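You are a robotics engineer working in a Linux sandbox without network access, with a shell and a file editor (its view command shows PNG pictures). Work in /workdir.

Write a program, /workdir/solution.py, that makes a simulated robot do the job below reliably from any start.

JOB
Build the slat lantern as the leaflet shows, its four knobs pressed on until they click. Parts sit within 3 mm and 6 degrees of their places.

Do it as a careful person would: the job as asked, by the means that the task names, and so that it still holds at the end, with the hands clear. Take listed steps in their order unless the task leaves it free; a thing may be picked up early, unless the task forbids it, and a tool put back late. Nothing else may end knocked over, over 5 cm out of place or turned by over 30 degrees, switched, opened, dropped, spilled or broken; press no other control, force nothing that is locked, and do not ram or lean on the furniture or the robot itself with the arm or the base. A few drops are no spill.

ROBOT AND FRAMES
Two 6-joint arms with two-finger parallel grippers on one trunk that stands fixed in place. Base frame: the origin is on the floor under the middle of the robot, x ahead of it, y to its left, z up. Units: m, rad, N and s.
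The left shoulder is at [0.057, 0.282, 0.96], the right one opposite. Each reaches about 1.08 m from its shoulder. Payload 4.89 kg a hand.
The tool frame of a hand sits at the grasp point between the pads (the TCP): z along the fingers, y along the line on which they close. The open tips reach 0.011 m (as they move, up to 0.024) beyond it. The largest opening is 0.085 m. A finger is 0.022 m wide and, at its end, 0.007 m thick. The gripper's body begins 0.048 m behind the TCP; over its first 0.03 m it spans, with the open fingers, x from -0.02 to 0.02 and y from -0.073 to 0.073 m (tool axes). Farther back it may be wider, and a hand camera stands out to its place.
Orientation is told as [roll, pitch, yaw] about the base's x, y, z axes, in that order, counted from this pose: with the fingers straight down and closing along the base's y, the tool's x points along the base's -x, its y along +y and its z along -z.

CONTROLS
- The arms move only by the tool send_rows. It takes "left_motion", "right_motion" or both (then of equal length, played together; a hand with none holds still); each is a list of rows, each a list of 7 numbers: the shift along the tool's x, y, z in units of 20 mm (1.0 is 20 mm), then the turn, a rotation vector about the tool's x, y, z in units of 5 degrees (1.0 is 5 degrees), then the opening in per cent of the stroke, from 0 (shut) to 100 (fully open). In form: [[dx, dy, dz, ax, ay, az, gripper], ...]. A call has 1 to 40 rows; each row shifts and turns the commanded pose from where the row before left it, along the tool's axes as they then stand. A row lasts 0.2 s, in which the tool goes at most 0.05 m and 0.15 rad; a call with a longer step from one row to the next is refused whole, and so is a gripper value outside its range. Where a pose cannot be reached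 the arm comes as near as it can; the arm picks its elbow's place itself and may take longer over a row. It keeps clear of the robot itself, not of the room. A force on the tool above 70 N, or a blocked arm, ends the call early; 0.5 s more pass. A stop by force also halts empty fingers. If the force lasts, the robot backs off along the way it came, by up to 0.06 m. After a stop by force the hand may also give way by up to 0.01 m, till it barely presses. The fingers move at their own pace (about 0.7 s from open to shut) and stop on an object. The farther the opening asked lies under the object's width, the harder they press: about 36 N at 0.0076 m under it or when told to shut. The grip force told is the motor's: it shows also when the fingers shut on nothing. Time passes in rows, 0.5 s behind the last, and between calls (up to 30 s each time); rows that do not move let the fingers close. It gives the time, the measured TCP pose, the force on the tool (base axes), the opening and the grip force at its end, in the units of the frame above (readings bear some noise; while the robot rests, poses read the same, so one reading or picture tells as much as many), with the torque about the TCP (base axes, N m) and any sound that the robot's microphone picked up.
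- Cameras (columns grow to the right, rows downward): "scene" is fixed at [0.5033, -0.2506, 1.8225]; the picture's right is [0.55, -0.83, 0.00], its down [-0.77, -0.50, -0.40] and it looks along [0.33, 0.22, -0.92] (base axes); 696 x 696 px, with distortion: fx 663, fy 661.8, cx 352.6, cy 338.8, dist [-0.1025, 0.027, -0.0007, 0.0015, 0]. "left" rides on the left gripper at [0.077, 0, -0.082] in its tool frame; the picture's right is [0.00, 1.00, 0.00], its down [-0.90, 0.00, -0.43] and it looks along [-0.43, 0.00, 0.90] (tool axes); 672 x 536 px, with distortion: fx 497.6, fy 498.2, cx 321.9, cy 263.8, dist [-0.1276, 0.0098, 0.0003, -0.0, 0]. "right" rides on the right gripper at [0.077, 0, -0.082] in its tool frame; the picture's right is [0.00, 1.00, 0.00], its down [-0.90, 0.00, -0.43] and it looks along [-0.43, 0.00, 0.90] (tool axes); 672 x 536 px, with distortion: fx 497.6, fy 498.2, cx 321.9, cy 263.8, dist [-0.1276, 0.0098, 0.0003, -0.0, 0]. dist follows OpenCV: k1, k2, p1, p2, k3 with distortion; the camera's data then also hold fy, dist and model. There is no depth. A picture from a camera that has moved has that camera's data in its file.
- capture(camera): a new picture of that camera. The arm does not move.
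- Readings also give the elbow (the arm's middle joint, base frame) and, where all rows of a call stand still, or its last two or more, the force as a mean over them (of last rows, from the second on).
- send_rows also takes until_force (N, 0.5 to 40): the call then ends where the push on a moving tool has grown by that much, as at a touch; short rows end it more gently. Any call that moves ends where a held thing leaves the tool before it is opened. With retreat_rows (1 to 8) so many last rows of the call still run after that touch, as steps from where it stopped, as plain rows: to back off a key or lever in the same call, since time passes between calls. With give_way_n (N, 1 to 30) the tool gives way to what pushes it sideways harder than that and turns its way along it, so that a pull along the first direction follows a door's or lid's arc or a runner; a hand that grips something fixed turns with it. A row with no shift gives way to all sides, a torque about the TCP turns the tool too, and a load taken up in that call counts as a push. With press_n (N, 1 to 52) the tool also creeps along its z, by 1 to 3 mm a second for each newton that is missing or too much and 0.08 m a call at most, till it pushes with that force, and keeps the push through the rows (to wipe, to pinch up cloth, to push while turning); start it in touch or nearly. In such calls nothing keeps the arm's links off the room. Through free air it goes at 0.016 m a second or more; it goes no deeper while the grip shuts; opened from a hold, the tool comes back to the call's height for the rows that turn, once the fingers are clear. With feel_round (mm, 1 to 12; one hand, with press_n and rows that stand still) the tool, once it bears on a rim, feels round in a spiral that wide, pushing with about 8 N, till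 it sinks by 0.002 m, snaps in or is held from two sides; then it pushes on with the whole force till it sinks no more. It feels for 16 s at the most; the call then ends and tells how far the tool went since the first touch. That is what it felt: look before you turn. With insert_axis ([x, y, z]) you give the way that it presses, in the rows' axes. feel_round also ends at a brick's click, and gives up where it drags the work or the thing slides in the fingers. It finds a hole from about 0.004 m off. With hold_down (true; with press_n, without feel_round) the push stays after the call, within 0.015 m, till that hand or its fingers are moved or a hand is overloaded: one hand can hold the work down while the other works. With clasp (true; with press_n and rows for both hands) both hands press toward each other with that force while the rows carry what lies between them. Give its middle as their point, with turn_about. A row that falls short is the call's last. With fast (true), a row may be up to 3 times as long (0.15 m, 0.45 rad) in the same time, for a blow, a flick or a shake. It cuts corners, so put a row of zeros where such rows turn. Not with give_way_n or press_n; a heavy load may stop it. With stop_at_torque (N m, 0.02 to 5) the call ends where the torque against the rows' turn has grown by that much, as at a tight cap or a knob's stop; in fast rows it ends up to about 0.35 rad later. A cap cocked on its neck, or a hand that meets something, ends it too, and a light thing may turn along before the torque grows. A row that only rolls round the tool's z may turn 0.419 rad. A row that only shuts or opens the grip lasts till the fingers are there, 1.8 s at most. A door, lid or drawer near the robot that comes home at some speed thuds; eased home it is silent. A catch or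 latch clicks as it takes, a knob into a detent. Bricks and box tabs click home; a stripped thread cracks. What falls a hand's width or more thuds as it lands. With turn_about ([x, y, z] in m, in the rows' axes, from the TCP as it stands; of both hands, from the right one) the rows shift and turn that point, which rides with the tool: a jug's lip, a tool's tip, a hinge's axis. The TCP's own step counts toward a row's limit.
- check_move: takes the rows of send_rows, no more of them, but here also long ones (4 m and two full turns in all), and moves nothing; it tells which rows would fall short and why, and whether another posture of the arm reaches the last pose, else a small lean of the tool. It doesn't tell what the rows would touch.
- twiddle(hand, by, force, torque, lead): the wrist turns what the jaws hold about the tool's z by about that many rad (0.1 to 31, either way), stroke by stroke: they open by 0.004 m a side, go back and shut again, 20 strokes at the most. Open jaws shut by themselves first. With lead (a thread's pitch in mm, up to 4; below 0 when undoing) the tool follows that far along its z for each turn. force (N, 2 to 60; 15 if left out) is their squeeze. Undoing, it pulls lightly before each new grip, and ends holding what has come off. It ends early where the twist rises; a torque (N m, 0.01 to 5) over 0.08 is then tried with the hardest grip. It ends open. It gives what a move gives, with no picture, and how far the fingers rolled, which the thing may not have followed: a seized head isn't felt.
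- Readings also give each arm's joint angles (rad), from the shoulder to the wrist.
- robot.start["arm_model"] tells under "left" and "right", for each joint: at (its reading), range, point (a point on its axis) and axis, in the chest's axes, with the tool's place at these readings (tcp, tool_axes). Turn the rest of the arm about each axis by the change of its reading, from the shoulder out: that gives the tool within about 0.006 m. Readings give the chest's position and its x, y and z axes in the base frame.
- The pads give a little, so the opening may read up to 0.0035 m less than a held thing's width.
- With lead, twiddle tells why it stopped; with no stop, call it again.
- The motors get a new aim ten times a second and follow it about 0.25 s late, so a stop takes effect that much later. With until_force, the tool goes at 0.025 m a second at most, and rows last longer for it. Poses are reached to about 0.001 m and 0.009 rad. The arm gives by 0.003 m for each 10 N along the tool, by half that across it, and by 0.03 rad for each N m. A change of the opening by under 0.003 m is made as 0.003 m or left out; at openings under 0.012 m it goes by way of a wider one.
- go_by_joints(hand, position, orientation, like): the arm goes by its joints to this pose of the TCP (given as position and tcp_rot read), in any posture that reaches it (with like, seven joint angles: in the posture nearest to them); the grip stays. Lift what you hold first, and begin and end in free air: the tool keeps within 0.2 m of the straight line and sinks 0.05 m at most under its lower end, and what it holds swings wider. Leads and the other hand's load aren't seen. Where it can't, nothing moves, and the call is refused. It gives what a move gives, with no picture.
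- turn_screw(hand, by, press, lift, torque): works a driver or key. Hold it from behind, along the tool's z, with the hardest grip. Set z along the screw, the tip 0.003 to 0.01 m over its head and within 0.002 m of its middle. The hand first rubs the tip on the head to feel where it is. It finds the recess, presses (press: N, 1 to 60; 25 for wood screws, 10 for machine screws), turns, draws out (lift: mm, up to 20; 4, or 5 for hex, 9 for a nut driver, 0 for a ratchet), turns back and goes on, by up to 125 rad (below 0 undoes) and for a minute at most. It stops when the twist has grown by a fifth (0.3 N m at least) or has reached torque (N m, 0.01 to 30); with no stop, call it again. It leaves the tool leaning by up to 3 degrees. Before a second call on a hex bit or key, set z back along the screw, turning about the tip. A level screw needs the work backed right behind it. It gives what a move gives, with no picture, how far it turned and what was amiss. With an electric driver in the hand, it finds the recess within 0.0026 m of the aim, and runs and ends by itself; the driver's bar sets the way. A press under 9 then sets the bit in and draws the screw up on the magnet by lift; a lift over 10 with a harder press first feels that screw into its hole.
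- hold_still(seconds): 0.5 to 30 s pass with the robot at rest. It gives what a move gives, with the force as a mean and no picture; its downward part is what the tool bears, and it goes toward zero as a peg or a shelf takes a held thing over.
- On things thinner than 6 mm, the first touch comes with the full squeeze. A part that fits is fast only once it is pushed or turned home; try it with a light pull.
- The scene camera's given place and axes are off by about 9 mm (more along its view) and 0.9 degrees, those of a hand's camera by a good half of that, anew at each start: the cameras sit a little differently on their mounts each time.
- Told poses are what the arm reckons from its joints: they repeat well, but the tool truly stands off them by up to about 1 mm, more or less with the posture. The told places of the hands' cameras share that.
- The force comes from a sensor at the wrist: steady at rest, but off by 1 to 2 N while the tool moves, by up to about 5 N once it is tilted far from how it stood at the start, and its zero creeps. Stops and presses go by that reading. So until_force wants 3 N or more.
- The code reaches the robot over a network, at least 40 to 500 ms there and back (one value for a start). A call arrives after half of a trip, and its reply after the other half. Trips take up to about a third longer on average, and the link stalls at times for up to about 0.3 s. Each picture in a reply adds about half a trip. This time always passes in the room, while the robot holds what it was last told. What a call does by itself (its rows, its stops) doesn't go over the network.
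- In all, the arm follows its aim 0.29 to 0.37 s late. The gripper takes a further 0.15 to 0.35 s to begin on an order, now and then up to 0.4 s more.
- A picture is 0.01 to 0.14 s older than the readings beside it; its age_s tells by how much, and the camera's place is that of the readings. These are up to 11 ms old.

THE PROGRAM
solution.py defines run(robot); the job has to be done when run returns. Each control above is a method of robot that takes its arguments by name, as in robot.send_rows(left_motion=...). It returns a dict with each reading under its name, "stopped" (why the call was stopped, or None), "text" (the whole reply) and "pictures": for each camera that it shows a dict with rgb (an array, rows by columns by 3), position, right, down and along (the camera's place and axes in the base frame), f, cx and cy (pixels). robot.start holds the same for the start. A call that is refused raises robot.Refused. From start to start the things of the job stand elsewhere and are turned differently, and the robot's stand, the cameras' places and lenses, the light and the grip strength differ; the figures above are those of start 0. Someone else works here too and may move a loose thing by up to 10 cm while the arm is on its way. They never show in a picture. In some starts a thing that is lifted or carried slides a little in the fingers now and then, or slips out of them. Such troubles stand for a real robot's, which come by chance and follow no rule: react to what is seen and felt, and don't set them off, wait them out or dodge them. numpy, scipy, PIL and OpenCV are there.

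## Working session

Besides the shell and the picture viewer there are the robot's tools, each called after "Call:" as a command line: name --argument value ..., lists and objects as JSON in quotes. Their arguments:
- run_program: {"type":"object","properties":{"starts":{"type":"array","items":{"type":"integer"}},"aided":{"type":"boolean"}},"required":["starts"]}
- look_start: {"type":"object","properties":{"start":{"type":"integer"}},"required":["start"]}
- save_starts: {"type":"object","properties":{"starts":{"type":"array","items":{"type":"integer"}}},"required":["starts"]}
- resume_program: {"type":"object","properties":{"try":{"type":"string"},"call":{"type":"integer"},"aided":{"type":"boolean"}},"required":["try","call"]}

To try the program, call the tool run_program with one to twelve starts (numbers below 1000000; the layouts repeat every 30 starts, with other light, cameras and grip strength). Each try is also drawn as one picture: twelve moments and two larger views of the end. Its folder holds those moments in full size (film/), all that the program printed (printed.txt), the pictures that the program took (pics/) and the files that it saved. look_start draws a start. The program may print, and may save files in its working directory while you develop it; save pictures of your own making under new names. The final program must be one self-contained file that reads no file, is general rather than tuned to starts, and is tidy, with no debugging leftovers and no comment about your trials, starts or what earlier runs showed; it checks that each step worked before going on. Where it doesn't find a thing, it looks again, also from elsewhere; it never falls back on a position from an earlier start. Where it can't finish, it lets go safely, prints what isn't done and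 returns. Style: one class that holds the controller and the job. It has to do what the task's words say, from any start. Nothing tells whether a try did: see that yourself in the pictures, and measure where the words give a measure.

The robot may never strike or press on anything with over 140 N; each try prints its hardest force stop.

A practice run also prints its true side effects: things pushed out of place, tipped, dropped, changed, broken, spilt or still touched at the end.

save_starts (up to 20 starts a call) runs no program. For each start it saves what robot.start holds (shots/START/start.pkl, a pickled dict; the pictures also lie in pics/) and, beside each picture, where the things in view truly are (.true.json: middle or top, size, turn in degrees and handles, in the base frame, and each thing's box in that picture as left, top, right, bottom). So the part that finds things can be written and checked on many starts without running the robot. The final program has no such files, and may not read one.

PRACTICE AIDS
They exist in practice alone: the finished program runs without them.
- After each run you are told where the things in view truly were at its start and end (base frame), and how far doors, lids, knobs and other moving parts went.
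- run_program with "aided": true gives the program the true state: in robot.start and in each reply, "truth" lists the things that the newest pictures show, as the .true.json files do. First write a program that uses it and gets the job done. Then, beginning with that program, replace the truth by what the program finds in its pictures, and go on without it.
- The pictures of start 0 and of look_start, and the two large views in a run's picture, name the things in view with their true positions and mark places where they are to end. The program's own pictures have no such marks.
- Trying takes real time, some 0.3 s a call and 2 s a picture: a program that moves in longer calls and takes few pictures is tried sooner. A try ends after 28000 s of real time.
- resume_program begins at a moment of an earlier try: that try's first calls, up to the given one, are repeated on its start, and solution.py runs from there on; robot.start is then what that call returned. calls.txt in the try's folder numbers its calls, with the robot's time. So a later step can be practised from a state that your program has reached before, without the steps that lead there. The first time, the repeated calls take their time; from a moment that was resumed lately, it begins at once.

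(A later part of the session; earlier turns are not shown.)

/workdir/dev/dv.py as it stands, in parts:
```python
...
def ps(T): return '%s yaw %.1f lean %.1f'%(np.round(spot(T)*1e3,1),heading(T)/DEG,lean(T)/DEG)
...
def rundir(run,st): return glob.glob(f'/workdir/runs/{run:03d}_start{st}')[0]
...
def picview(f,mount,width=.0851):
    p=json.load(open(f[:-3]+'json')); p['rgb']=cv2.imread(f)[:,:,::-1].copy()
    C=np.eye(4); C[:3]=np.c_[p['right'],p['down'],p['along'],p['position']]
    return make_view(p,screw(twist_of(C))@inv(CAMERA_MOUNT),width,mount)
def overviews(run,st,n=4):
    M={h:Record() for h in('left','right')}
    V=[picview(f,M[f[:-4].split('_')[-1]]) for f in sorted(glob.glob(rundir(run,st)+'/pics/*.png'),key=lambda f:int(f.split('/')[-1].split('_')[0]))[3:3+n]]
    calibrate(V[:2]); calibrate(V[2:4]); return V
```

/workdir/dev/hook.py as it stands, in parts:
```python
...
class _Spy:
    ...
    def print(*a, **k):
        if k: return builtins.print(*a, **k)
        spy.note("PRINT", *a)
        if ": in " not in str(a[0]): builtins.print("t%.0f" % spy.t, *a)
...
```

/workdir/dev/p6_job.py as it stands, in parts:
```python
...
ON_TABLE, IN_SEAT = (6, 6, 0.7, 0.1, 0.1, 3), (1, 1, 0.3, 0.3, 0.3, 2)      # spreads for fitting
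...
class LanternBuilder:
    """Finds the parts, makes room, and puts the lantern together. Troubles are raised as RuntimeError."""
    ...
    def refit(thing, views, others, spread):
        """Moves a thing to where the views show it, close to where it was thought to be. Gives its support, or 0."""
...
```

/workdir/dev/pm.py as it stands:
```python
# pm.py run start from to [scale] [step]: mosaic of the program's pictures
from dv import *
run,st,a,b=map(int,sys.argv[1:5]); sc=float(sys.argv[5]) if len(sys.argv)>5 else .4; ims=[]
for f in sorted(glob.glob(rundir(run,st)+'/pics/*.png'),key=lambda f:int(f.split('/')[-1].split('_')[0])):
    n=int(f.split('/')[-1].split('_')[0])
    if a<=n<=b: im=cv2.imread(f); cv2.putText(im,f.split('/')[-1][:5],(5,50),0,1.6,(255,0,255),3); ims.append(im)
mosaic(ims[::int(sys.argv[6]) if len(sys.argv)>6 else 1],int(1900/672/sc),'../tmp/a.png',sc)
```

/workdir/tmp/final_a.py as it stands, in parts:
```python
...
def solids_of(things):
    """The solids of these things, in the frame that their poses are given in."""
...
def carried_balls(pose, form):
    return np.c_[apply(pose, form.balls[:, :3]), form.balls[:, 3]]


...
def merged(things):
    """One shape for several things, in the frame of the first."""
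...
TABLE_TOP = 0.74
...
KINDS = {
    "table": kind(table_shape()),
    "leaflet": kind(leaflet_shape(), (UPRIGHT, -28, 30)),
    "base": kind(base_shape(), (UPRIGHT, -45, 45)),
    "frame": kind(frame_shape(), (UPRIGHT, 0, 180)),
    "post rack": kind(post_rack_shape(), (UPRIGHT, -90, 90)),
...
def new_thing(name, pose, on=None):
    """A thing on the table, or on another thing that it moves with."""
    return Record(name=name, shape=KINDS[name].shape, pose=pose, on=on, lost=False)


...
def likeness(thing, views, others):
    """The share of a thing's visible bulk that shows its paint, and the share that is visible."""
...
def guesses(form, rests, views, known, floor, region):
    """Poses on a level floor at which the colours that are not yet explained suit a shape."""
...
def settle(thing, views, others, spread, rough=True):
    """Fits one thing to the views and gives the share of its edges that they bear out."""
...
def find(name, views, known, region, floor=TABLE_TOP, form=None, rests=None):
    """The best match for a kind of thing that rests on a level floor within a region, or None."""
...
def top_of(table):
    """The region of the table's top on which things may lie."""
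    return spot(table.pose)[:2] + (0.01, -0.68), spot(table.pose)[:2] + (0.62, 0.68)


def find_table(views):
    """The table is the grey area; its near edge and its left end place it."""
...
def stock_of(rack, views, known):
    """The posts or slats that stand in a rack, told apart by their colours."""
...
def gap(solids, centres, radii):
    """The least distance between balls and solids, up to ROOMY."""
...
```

View /workdir/tmp/a.png

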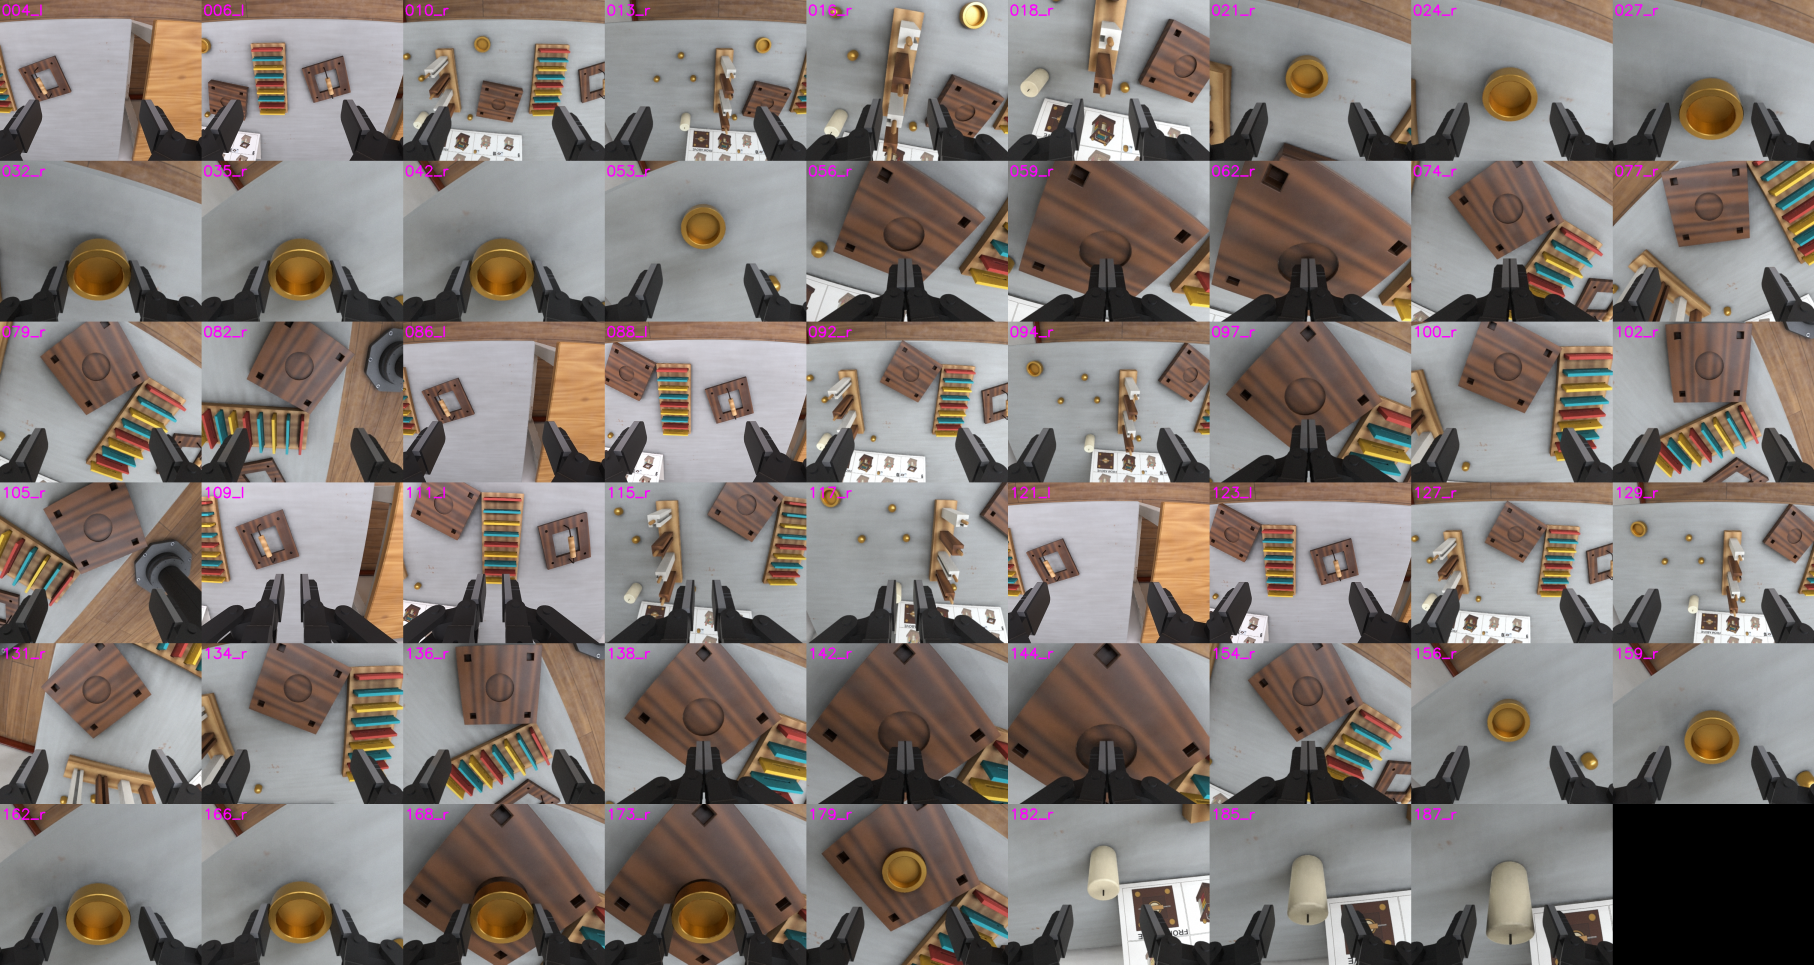

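```bash
cd /workdir/dev; cat > t80.py <<'EOF'
from dv import *
V=overviews(36,145); table=find_table(V); T=[]
for name in ["leaflet", "slat rack", "base", "frame", "post rack"]:
    t=find(name,V,T,top_of(table),rests=KINDS[name].rests[:1]); T+=[t,*stock_of(t,V,T)]
K=[t for t in T if t.name!='base']
W=[picview(rundir(36,145)+'/pics/%03d_right.png'%n,V[2].mount) for n in (77,79,82)]
form=KINDS['base'].shape
for pose in guesses(form,KINDS['base'].rests,W,K,TABLE_TOP,top_of(table))[:2]:
    t=new_thing('base',pose); s=settle(t,W,K,(12,12,.5,0,0,9)); b=carried_balls(t.pose,form); print(ps(t.pose),s,likeness(t,W,K),'gap',gap(solids_of(K),b[:,:3],b[:,3]))
g=[t for t in T if 'slat' in t.name]; w=Record(name='slat rack',shape=merged(g),pose=g[0].pose); print(ps(w.pose),LanternBuilder.refit(w,W,[],ON_TABLE),ps(w.pose))
EOF
python t80.py; python pm.py 36 147 290 440 .3 1
```

```text
[709.6 -94.8 738.9] yaw -30.2 lean 0.0 0.9739462738619244 (np.float64(0.5951314347513607), np.float64(2.9421487603305785)) gap -0.006725659162689086
[ 742.9 -141.5  740. ] yaw 13.2 lean 0.0 0.15418914219644186 (np.float64(0.5434895492181545), np.float64(2.7107438016528924)) gap 0.03
[824.1  54.9 739.5] yaw -0.0 lean 0.0 0.8582850665597417 [823.7  59.5 739. ] yaw -1.8 lean 0.2
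```

View /workdir/tmp/a.png

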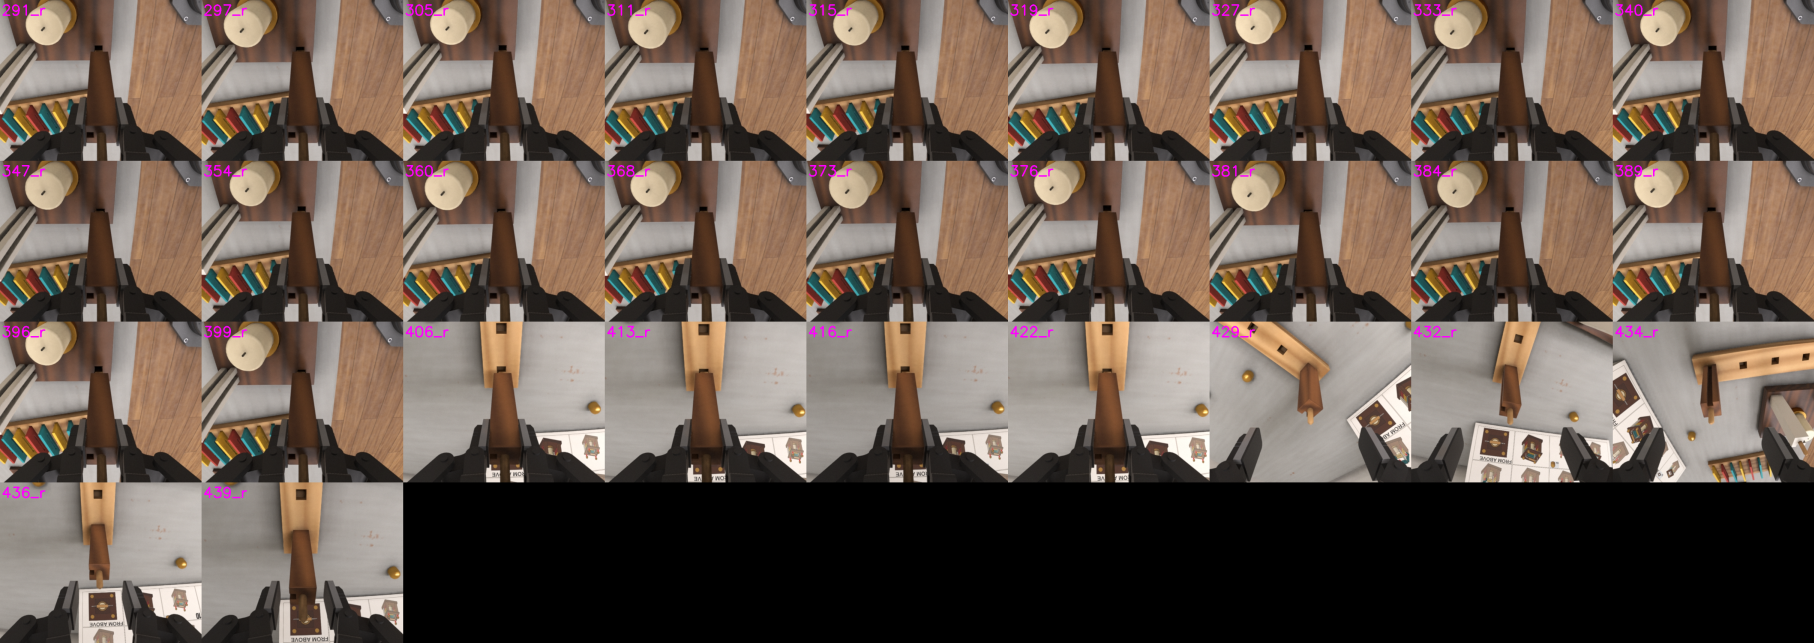

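```bash
cd /workdir; ls; ls dev; wc -l solution.py dev/p*.py; ls tries 2>/dev/null | tail -20
```

```text
__pycache__
dev
pics
runs
shots
solution.py
start0
tmp
dv.py
e1.py
e10.py
e11.py
e12.py
e13.py
e14.py
e15.py
e16.py
e17.py
e18.py
e19.py
e2.py
e20.py
e21.py
e22.py
e23.py
e24.py
e25.py
e26.py
e27.py
e28.py
e29.py
e3.py
e30.py
e31.py
e4.py
e5.py
e6.py
e7.py
ed.py
ex4.py
ex_lib.py
fmax.py
hook.py
layouts.pkl
mk.sh
mock.py
mock2.py
mock3.py
near.py
old
ortho.py
p1_geometry.py
p2_parts.py
p3_vision.py
p4_search.py
p5.v5.bak
p5_arm.py
p6_job.py
p6_job.v4.bak
p6_job.v5.bak
p6_job.v7.bak
pm.py
res.py
res2.py
scen.py
scen2.py
sup.py
sv.py
t10.py
t11.py
t12.py
t13.out
t13.py
t14.py
t15.py
t20.py
t21.py
t22.py
t23.py
t24.py
t25.py
t26.py
t27.py
t28.py
t30.py
t31.py
t32.py
t33.py
t40.py
t41.py
t42.py
t43.py
t44.py
t45.py
t46.py
t47.py
t48.py
t49.py
t50.py
t51.py
t52.py
t53.py
t54.py
t55.py
t56.py
t57.py
t58.py
t59.py
t60.py
t61.py
t62.py
t63.py
t64.py
t65.py
t66.py
t67.py
t68.py
t69.py
t70.py
t71.py
t72.py
t73.py
t74.py
t75.py
t76.py
t77.py
t78.py
t79.py
t8.py
t80.py
t9.py
tr.sh
util.py
v10
v7
v8
v9
wrap.py
  2284 solution.py
   254 dev/p1_geometry.py
   204 dev/p2_parts.py
   213 dev/p3_vision.py
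   362 dev/p4_search.py
   274 dev/p5_arm.py
   977 dev/p6_job.py
     7 dev/pm.py
  4575 total
```

```bash
cd /workdir/dev; sed -n 1,420p p6_job.py
```

```text
# ---------------------------------------------------------------- the controller and the job

ROW_UNITS = np.repeat([20 * MM, 5 * DEG], 3)
TOUCH = 4.0             # N
# How the hands look over the table: x, z, the opening, and the y of each picture by the left and by the right hand.
STANDPOINTS = [(0.66, 1.15, STROKE, (0.45, 0.15), (-0.12, -0.38)),
               (0.76, 1.09, 0.015, (0.35, 0.05), (-0.21, -0.42)),
               (0.67, 1.2, STROKE, (0.52, 0.25), (-0.03, -0.29))]
SEARCH = [(0, 0)] * 2 + [apply(turn(Z, k * 60 * DEG), r * MM * X)[:2] for r in (0.8, 1.7) for k in (0, 3, 1, 4, 2, 5)]
# How a part may have slid in the fingers: its drop (mm), the play in drop and pitch (degrees), and the play sideways.
SMALL_SLIPS = [(0, 1, 0), (0, 6, 0), (0, 6, 3)]
ALL_SLIPS = SMALL_SLIPS + [(drop, 6, 3) for drop in (10, 20, 30)]
ON_TABLE, IN_SEAT = (6, 6, 0.7, 0.1, 0.1, 3), (1, 1, 0.3, 0.3, 0.3, 2)      # spreads for fitting
PAD_PLANE = np.array([1, 0, 1, 0, 1, 0])    # the ways in which a part can sit askew between the pads


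def seat(title, pose, depth, on=None, guides=(), fall=0.0):
    """A place for a part: pose() tells it, the part goes in by depth, and the guides border it."""
    return Record(title=title, pose=pose, depth=depth, on=on, guides=guides, fall=fall)


def trail(thing, offset):
    """Copies of a thing along a slide."""
    return [Record(shape=thing.shape, pose=shift(*share * offset) @ thing.pose) for share in np.linspace(0, 1, 6)]


class LanternBuilder:
    """Finds the parts, makes room, and puts the lantern together. Troubles are raised as RuntimeError."""

    def __init__(self, robot):
        self.robot = robot
        self.left, self.right = self.arms = new_arm("left", 1), new_arm("right", -1)
        self.table = self.base = None
        self.things = []
        self.drawn = dict.fromkeys(STOCK, np.zeros(3))
        self.left_to_do = ["dish", "candle", *["corner post", "door post"] * 2,
                           *[f"{paint} slat" for paint in LAYERS] * 3, "frame", *["knob", "knob's click"] * 4]
        self.nudged, self.missed = [], []
        self.vain_searches = 0
        self.clicked = self.slipped = False
        self.read(robot.start)

    # ------------------------------------------------------------ what is known

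    def other(self, arm):
        return self.left if arm is self.right else self.right

    def arm_near(self, thing):
        return self.left if thing.pose[1, 3] > 0 else self.right

    def named(self, name):
        return [thing for thing in self.things if thing.name == name]

    def without(self, *left_out):
        return [thing for thing in self.things if not any(thing is other for other in left_out)]

    def group_of(self, thing):
        """What a thing stands on, or the thing itself, followed by all that moves with it."""
        root = thing.on or thing
        return [root, *[other for other in self.things if other.on is root]]

    def obstacles(self, *left_out):
        return solids_of([*self.without(*left_out), *filter(None, [self.table])])

    # ------------------------------------------------------------ moving

    def read(self, reply):
        self.reply = reply
        self.clicked = self.clicked or "snap" in reply.get("heard", "")
        for arm in self.arms:
            rotation = Rotation.from_euler("xyz", reply[f"{arm.name}_tcp_rot"])
            arm.tool = screw(np.r_[reply[f"{arm.name}_position"], rotation.as_rotvec()]) @ DOWN
            arm.width, arm.force = reply[f"{arm.name}_grip_width"], np.array(reply[f"{arm.name}_contact_force"])
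            if arm.load:
                arm.load.pose = arm.tool @ inv(arm.grip)

    def send(self, arm, tools, **options):
        """Plays one row for each tool pose. Tells whether a touch ended them."""
        poses, opening = [arm.tool, *tools], 0.0 if arm.load else float(100 * arm.opening / STROKE)
        rows = [[*map(float, twist_of(inv(a) @ b) / ROW_UNITS), opening] for a, b in zip(poses, poses[1:])]
        for first in range(0, len(rows), 40):
            try:
                self.read(self.robot.send_rows(**{f"{arm.name}_motion": rows[first:first + 40]}, **options))
            except self.robot.Refused as refusal:
                raise RuntimeError(f"a move was refused: {refusal}") from None
            stopped, part = self.reply["stopped"] or "", arm.load
            if part and (arm.width < 0.5 * arm.pinch.width or "left the tool" in stopped):
                self.slipped = True
                self.let_go(arm, part.pose, None)
                raise RuntimeError(f"the {part.name} has slipped out of the fingers")
            if stopped and "until_force" in options:
                return True
            if stopped:
                raise RuntimeError(f"the {arm.name} arm {stopped}")
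        return False

    def glide(self, arm, goal, step=0.012, force=None):
        """Goes straight to a pose, or till the push grows by force. Tells whether it did grow."""
        count = 1 + int(max(norm(spot(goal) - spot(arm.tool)) / step, angle_between(goal, arm.tool) / 0.05))
        tools = [between(arm.tool, goal, k / count) for k in range(1, count + 1)]
        tools = within_reach(arm, tools + [goal], STRETCH + 0.008)
        return self.send(arm, tools, **({"until_force": force} if force else {}))

    def steer(self, arm, goal, point):
        """Brings the tool to a pose close by, till this point of the tool's frame is just in its place."""
        for _ in range(4):
            miss = apply(goal, point) - apply(arm.tool, point)
            if angle_between(goal, arm.tool) > 0.7 * DEG or norm(miss) > 1.5 * MM:
                self.glide(arm, goal, 0.005)
            elif norm(miss[:2]) > 0.3 * MM:
                self.glide(arm, shift(*0.6 * miss) @ arm.tool)

    def travel(self, arm, goal):
        """Goes round all that is known to a pose, with the other arm out of the way."""
        other = self.other(arm)
        if goal is not arm.rest and norm(spot(other.tool) - spot(other.rest)) > 0.02:
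            self.travel(other, other.rest)
        widths = {arm.width} if arm.load else {round(arm.width, 2), round(arm.opening, 2)}
        balls = np.vstack([hand_balls(arm, width, arm.load, arm.grip) for width in widths])
        solids = self.obstacles(arm.load)
        for least, stops in itertools.product((6 * MM, 2 * MM), ([arm.tool, goal], [arm.tool, arm.rest, goal])):
            legs = [route(arm, a, b, balls, solids, least) for a, b in zip(stops, stops[1:])]
            if None not in legs:
                break
        else:
            raise RuntimeError(f"the {arm.name} arm has no free way")
        self.send(arm, [*itertools.chain(*legs), goal, goal])
        if norm(arm.force) > 3 * TOUCH:
            self.glide(arm, shift(*0.025 * unit(arm.force)) @ arm.tool)
            if not arm.load:    # a part that has slid down in the fingers meets its seat early
                raise RuntimeError(f"the {arm.name} hand met something")
        elif norm(spot(arm.tool) - spot(goal)) > 0.015:
            raise RuntimeError(f"the {arm.name} arm fell short")

    def set_opening(self, arm, opening):
        arm.opening = opening
        self.send(arm, [arm.tool])

    def back_off(self, arm):
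        self.glide(arm, arm.tool @ shift(z=-BACK_OFF))

    def persist(self, step, failure):
        """Repeats a step till it tells that it is done. After repeated trouble, all is looked over first."""
        troubles = []
        for _ in range(14):
            try:
                if len(troubles) > 1:
                    self.review()
                if step():
                    return
            except RuntimeError as trouble:
                troubles.append(str(trouble))
                if self.left.load or self.right.load or troubles.count(str(trouble)) > 3:
                    raise
                print(trouble)
        raise RuntimeError(failure)

    # ------------------------------------------------------------ looking

    def look(self, arm):
        return make_view(self.robot.capture(camera=arm.name)["pictures"][arm.name], arm.tool, arm.width, arm.mount)

    def peer(self, arm, point, distance, aside=0.0):
        """Looks at a point from about this far beyond the fingers, and from as far aside as there is room."""
        yaw = np.arctan2(*(point - arm.shoulder)[1::-1]) + aside
        balls, solids = hand_balls(arm, arm.opening), self.obstacles()
        for swing in (0, 30, -30, 60, -60, 90, -90):
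            aims = [shift(*point) @ pointing(yaw + swing * DEG, tilt * DEG) for tilt in TILTS]
            tools = np.array([aim @ shift(-0.015, 0, -distance - extra) for extra in (0, 0.05, 0.1) for aim in aims])
            tools = np.concatenate([tools, within_reach(arm, tools[-2:], 0.76)[::-1]])
            usable = (strain(arm, tools) < 0.8) & (clearance(arm, tools, balls, solids) > 0.02)
            if usable.any():
                self.travel(arm, tools[usable.argmax()])
                break
        return self.look(arm)

    @staticmethod
    def refit(thing, views, others, spread):
        """Moves a thing to where the views show it, close to where it was thought to be. Gives its support, or 0."""
        best, merit = None, 0.5
        sure = 1 if thing.name == "slat rack" else 0.6      # its slots repeat, so that the colours have to tell
        for scale in (0, 1, 2.2) if thing.name in ("base", *STOCK) else (0, 1):
            trial = altered(thing)
            support = settle(trial, views, others, np.multiply(spread, max(scale, 1)), rough=scale > 0)
            if support > merit and (support > sure or likeness(trial, views, others)[0] > 0.3):
                best, merit = trial.pose, support + 0.05
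            if merit > (0.68 if scale else 0.8):
                break
        if best is None:
            return 0
        thing.pose = best
        return merit - 0.05

    def refresh(self, thing, views):
        """Fits a thing together with all that it moves with. Tells whether it was seen."""
        group = self.group_of(thing)
        for last in (False, True):
            whole = Record(name=group[0].name, shape=merged(group), pose=group[0].pose)
            support = self.refit(whole, views, self.without(*group), ON_TABLE)
            if last or support > 0.85 or whole.name != "slat rack" or not self.read_leans(group, views):
                break
        self.shift_group(group, whole.pose)
        return support > 0

    def read_leans(self, group, views):
        """Fits the slat rack by itself, and then its slats, which lean once knocked. Tells whether any leans anew."""
        bare, pivot, anew = altered(group[0]), shift(z=5 * MM), False
        self.refit(bare, views, self.without(group[0]), ON_TABLE)
        self.shift_group(group, bare.pose)
        for slat in itertools.filterfalse(fallen, group[1:]):
            turns = [0, *(np.array([0, 11, -11]) * DEG - np.arcsin(slat.pose[2, 1]))]
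            options = [new_thing(slat.name, slat.pose @ pivot @ turn(X, angle) @ inv(pivot)) for angle in turns]
            present, *supports = [settle(option, views, self.without(slat), IN_SEAT, False) for option in options]
            if max(supports) > max(present + 0.15, 0.7):
                slat.pose, anew = options[1 + np.argmax(supports)].pose, True
        return anew

    @staticmethod
    def shift_group(group, pose):
        change = screw(twist_of(pose @ inv(group[0].pose)))
        for thing in group:
            thing.pose = change @ thing.pose

    def refine(self, part, views):
        """Fits one part within the play of its seat."""
        return self.refit(part, views, self.without(part), IN_SEAT) > 0

    def fit_load(self, arm, views, slips, needed):
        """Finds how the part sits in the fingers, near one of these slips. Tells whether that is clear enough."""
        part, others, tool = arm.load, self.without(arm.load), views[0].tool
        if part.name == "frame":    # its round handle can also roll between the pads
            before = tool @ inv(arm.grip)
            pivot, rolling, pitching = before @ shift(z=HANDLE), 1.5, 1
        else:
            before = tool @ inv(arm.pinch.pose @ screw(twist_of(inv(arm.pinch.pose) @ arm.grip) * PAD_PLANE))
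            pivot = shift(*apply(tool, 0.01 * Z)) @ turn(Z, np.arctan2(-tool[0, 1], tool[1, 1]))
            rolling, pitching = 0, 0.1 if part.name == "knob" else 1
        best, merit = None, needed
        for drop, size, aside in slips:
            trial = new_thing(part.name, raised(before, -drop * MM))
            play = np.array([aside, 0, size, size * rolling, size * pitching, 0])
            for share in (1, 0.4, 0.15) if size > 1 else ():
                align(job_for(trial, views, play * share, pivot), others)
            job, = fit([job_for(trial, views, np.where(play > 0, play, 0.6), pivot)], others, spans=(3, 2, 1.5))
            rating = job.support - 0.02 * (size - 1 + aside) - 0.002 * drop
            if rating > merit and job.seen > 5:
                best, merit = trial.pose, rating
                if job.support > 0.8:
                    break
        if best is not None:
            arm.grip = inv(best) @ tool
            part.pose = arm.tool @ inv(arm.grip)
        return best is not None

    def check_load(self, arm, view):
        """Finds how the carried part sits in the fingers; if in doubt, also against another background."""
        views = [focused(view, arm.load)]
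        if not self.fit_load(arm, views, SMALL_SLIPS, 0.6):
            self.glide(arm, raised(arm.tool, 0.05))
            views.append(altered(focused(self.look(arm), arm.load), tool=view.tool, gripper=view.gripper))
            if not self.fit_load(arm, views, ALL_SLIPS, 0.4):
                raise RuntimeError(f"the {arm.load.name} can't be made out in the fingers")

    def overview(self, standpoint=0):
        """Pictures of the whole table."""
        views, (x, height, opening, *stations) = [], STANDPOINTS[standpoint % len(STANDPOINTS)]
        for arm, ys in zip(self.arms, stations):
            arm.opening = opening
            for y in ys:
                self.travel(arm, shift(x, y, height) @ DOWN)
                views.append(self.look(arm))
        return views

    def survey(self):
        """Finds the cameras on their mounts, the table, and all that stands on it."""
        views = self.overview()
        for arm in self.arms:
            if calibrate([view for view in views if view.mount is arm.mount]) < 0.7:
                raise RuntimeError(f"the {arm.name} camera doesn't show its fingers")
        wanted = ["leaflet", "slat rack", "base", "frame", "post rack", "dish", "candle"] + ["knob"] * 4
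        for standpoint in range(len(STANDPOINTS)):
            views = self.overview(standpoint) if standpoint else views
            self.table = self.table or find_table(views)
            for name in list(wanted) if self.table else ():
                thing = find(name, views, self.things, top_of(self.table), rests=KINDS[name].rests[:1])
                stock = stock_of(thing, views, self.things) if thing else []
                if thing and len(stock) == len(blanks_in(name, UPRIGHT)):
                    self.things += [thing, *stock]
                    wanted.remove(name)
            if not wanted:
                break
        else:
            raise RuntimeError("not found: " + ", ".join(wanted))
        self.base, = self.named("base")
        posts = self.group_of(self.named("post rack")[0])[1:]
        for pair in (posts[:2], posts[2:]):
            self.read_grooves(self.right, pair)

    def read_grooves(self, arm, posts):
        """Looks closely at posts in their rack, till it is clear which way their grooves face."""
        arm.opening, views = 0.04, []
        for aside in (0, 50, -50, 0):
            tops = np.mean([spot(post.pose) for post in posts], 0) + POST_TOP * Z
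            views.append(self.peer(arm, tops, 0.09, aside * DEG))
            if not self.refresh(posts[0], views):
                self.seek(arm, posts[0].on)
                views = []
                continue
            for post in posts:
                settle_turned(post, views, self.without(post), (1, 1, 0.3, 0.3, 0.3, 3))
            if all([turn_by_grooves(post, views, self.without(post)) for post in posts]):
                return

    def glances(self, arm, places):
        """Views from three sides of each of these places, and last of the whole table, each with the region shown."""
        arm.opening, swing = STROKE, (0, 33, -33)[self.vain_searches % 3]
        for place in places:
            point = np.r_[place[:2], max(TABLE_TOP, place[2] - 0.05)]
            views = [self.peer(arm, point, 0.22, (swing + aside) * DEG) for aside in (-65, 0, 65)]
            yield views, (np.maximum(place[:2] - 0.18, top_of(self.table)[0]), place[:2] + 0.18)
        yield self.overview(self.vain_searches), top_of(self.table)
        self.vain_searches += 1

    def seek(self, arm, thing):
        """Finds a thing again that isn't where it was thought to be: with what it stood on, or else by itself."""
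        root, before = thing.on or thing, spot(thing.pose)
        if root is self.base or root.name in STOCK:
            print(f"looking for the {root.name}")
            group = self.group_of(root)
            known = [other for other in self.without(*group) if not fallen(other)]
            rests = [(moved_to(root.pose, (0, 0, 0)), -35, 35)]
            for views, region in self.glances(arm, [np.r_[spot(root.pose)[:2], max(map(top_height, group))]]):
                found = find(root.name, views, known, region, form=merged(group), rests=rests)
                if found:
                    self.shift_group(group, found.pose)
                    break
            else:
                raise RuntimeError(f"the {root.name} is not to be found")
            if thing is root or norm(spot(thing.pose) - before) > 4 * MM:
                return
        self.locate(arm, thing, [Record(seat=self.seat_under(thing), way=UPRIGHT)] if thing.on else [])

    def locate(self, arm, part, options=()):
        """Finds a part that may have fallen. If it is in the seat of one of these options, gives that option."""
        print(f"looking for the {part.name}")
        hints = [option.seat.pose() @ option.way for option in options]
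        here = np.r_[spot(part.pose)[:2], TABLE_TOP]
        places = sorted(map(spot, hints), key=lambda place: norm((place - here)[:2]))
        if not places or norm((places[0] - here)[:2]) > 0.06:
            places.insert(0, here)
        last, part.pose, part.on, part.lost = part.pose, moved_to(part.pose, places[0]), None, True
        for views, region in self.glances(arm, places):
            pose = find_anyhow(part, views, self.without(part), region, [*hints, last])
            if pose is not None:
                break
        else:
            raise RuntimeError(f"the {part.name} is not to be found")
        part.pose, part.lost = pose, False
        for rack in self.named("slat rack"):
            if norm((spot(rack.pose) - here)[:2]) < 0.22:
                self.refresh(rack, views)
        for option, hint in zip(options, hints):
            if norm((spot(pose) - spot(hint)) * (1, 1, 0.6)) < 2.5 * MM and pose[:3, 2] @ hint[:3, 2] > np.cos(3 * DEG):
                part.on = option.seat.on
                return option
        for slot in self.rack_places(part, [UPRIGHT]) if family(part) == "slat" and not fallen(part) else ():
            if norm(spot(pose) - spot(slot.pose())) < 4 * MM:
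                part.on = slot.on
        return None

    def review(self, *left_out):
        """Checks that all on the table is where it was thought to be."""
        views = self.overview()
        loose = [thing for thing in self.without(*left_out) if not thing.on and thing.name != "leaflet"]
        for thing in [thing for thing in loose if not self.refresh(thing, views)]:
            self.seek(self.arm_near(thing), thing)

    # ------------------------------------------------------------ planning

    def surroundings(self, part, support):
        """The solids that a hand may come close to at a part, and all the others."""
        floor, sunk = [self.table, *filter(None, [support])], 0
        if not part.on:
            balls = carried_balls(part.pose, part.shape)
            foot = (balls[:, 2] - balls[:, 3]).min()
            floor += [thing for thing in self.without(part, support) if top_height(thing) < foot + 3 * MM]
            sunk = np.clip(gap(solids_of(floor), balls[:, :3], balls[:, 3]) - 0.2 * MM, -3 * MM, 0)
        return (solids_of([Record(shape=thing.shape, pose=raised(thing.pose, sunk)) for thing in floor]),
                solids_of(self.without(part, *floor)))

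    def plan(self, part, seats):
        """The easiest way to bring a part to one of these seats, or None."""
        if not seats:
            return None
        starts = same_poses(part, part.pose)
        ends = np.concatenate([raised(same_poses(part, s.pose()), s.fall) for s in seats])
        here, there = self.surroundings(part, part.on), self.surroundings(part, seats[0].on)
        snug = not part.on or any(lean(thing.pose) > 4 * DEG for thing in self.group_of(part))
        missed = [old for old in self.missed if norm(old.point - spot(part.pose)) < 4 * MM]
        lift, descent = self.depth_of(part) + HOVER, self.entry(part, seats[0]) - seats[0].fall
        best, limit = None, np.inf
        for grip, arm in itertools.product(grips_for(part, snug), self.arms):
            if any(old.grip is grip and old.arm is arm for old in missed):
                continue
            start = easiest(arm, grip, starts, lift, *here, limit - grip.cost)
            end = start and easiest(arm, grip, ends, descent, *there, limit - grip.cost - start[0])
            if end:
                limit = grip.cost + start[0] + end[0]
                which, way = divmod(end[1], len(starts))
                best = Record(cost=limit, arm=arm, grip=grip, seat=seats[which], way=same_poses(part, UPRIGHT)[way],
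                              start=inv(part.pose) @ starts[start[1]], point=spot(part.pose))
        return best

    @staticmethod
    def depth_of(part):
        """How deep a part sits in its rack."""
        return {"post": TENON, "slat": 10 * MM}.get(family(part), 0)
```

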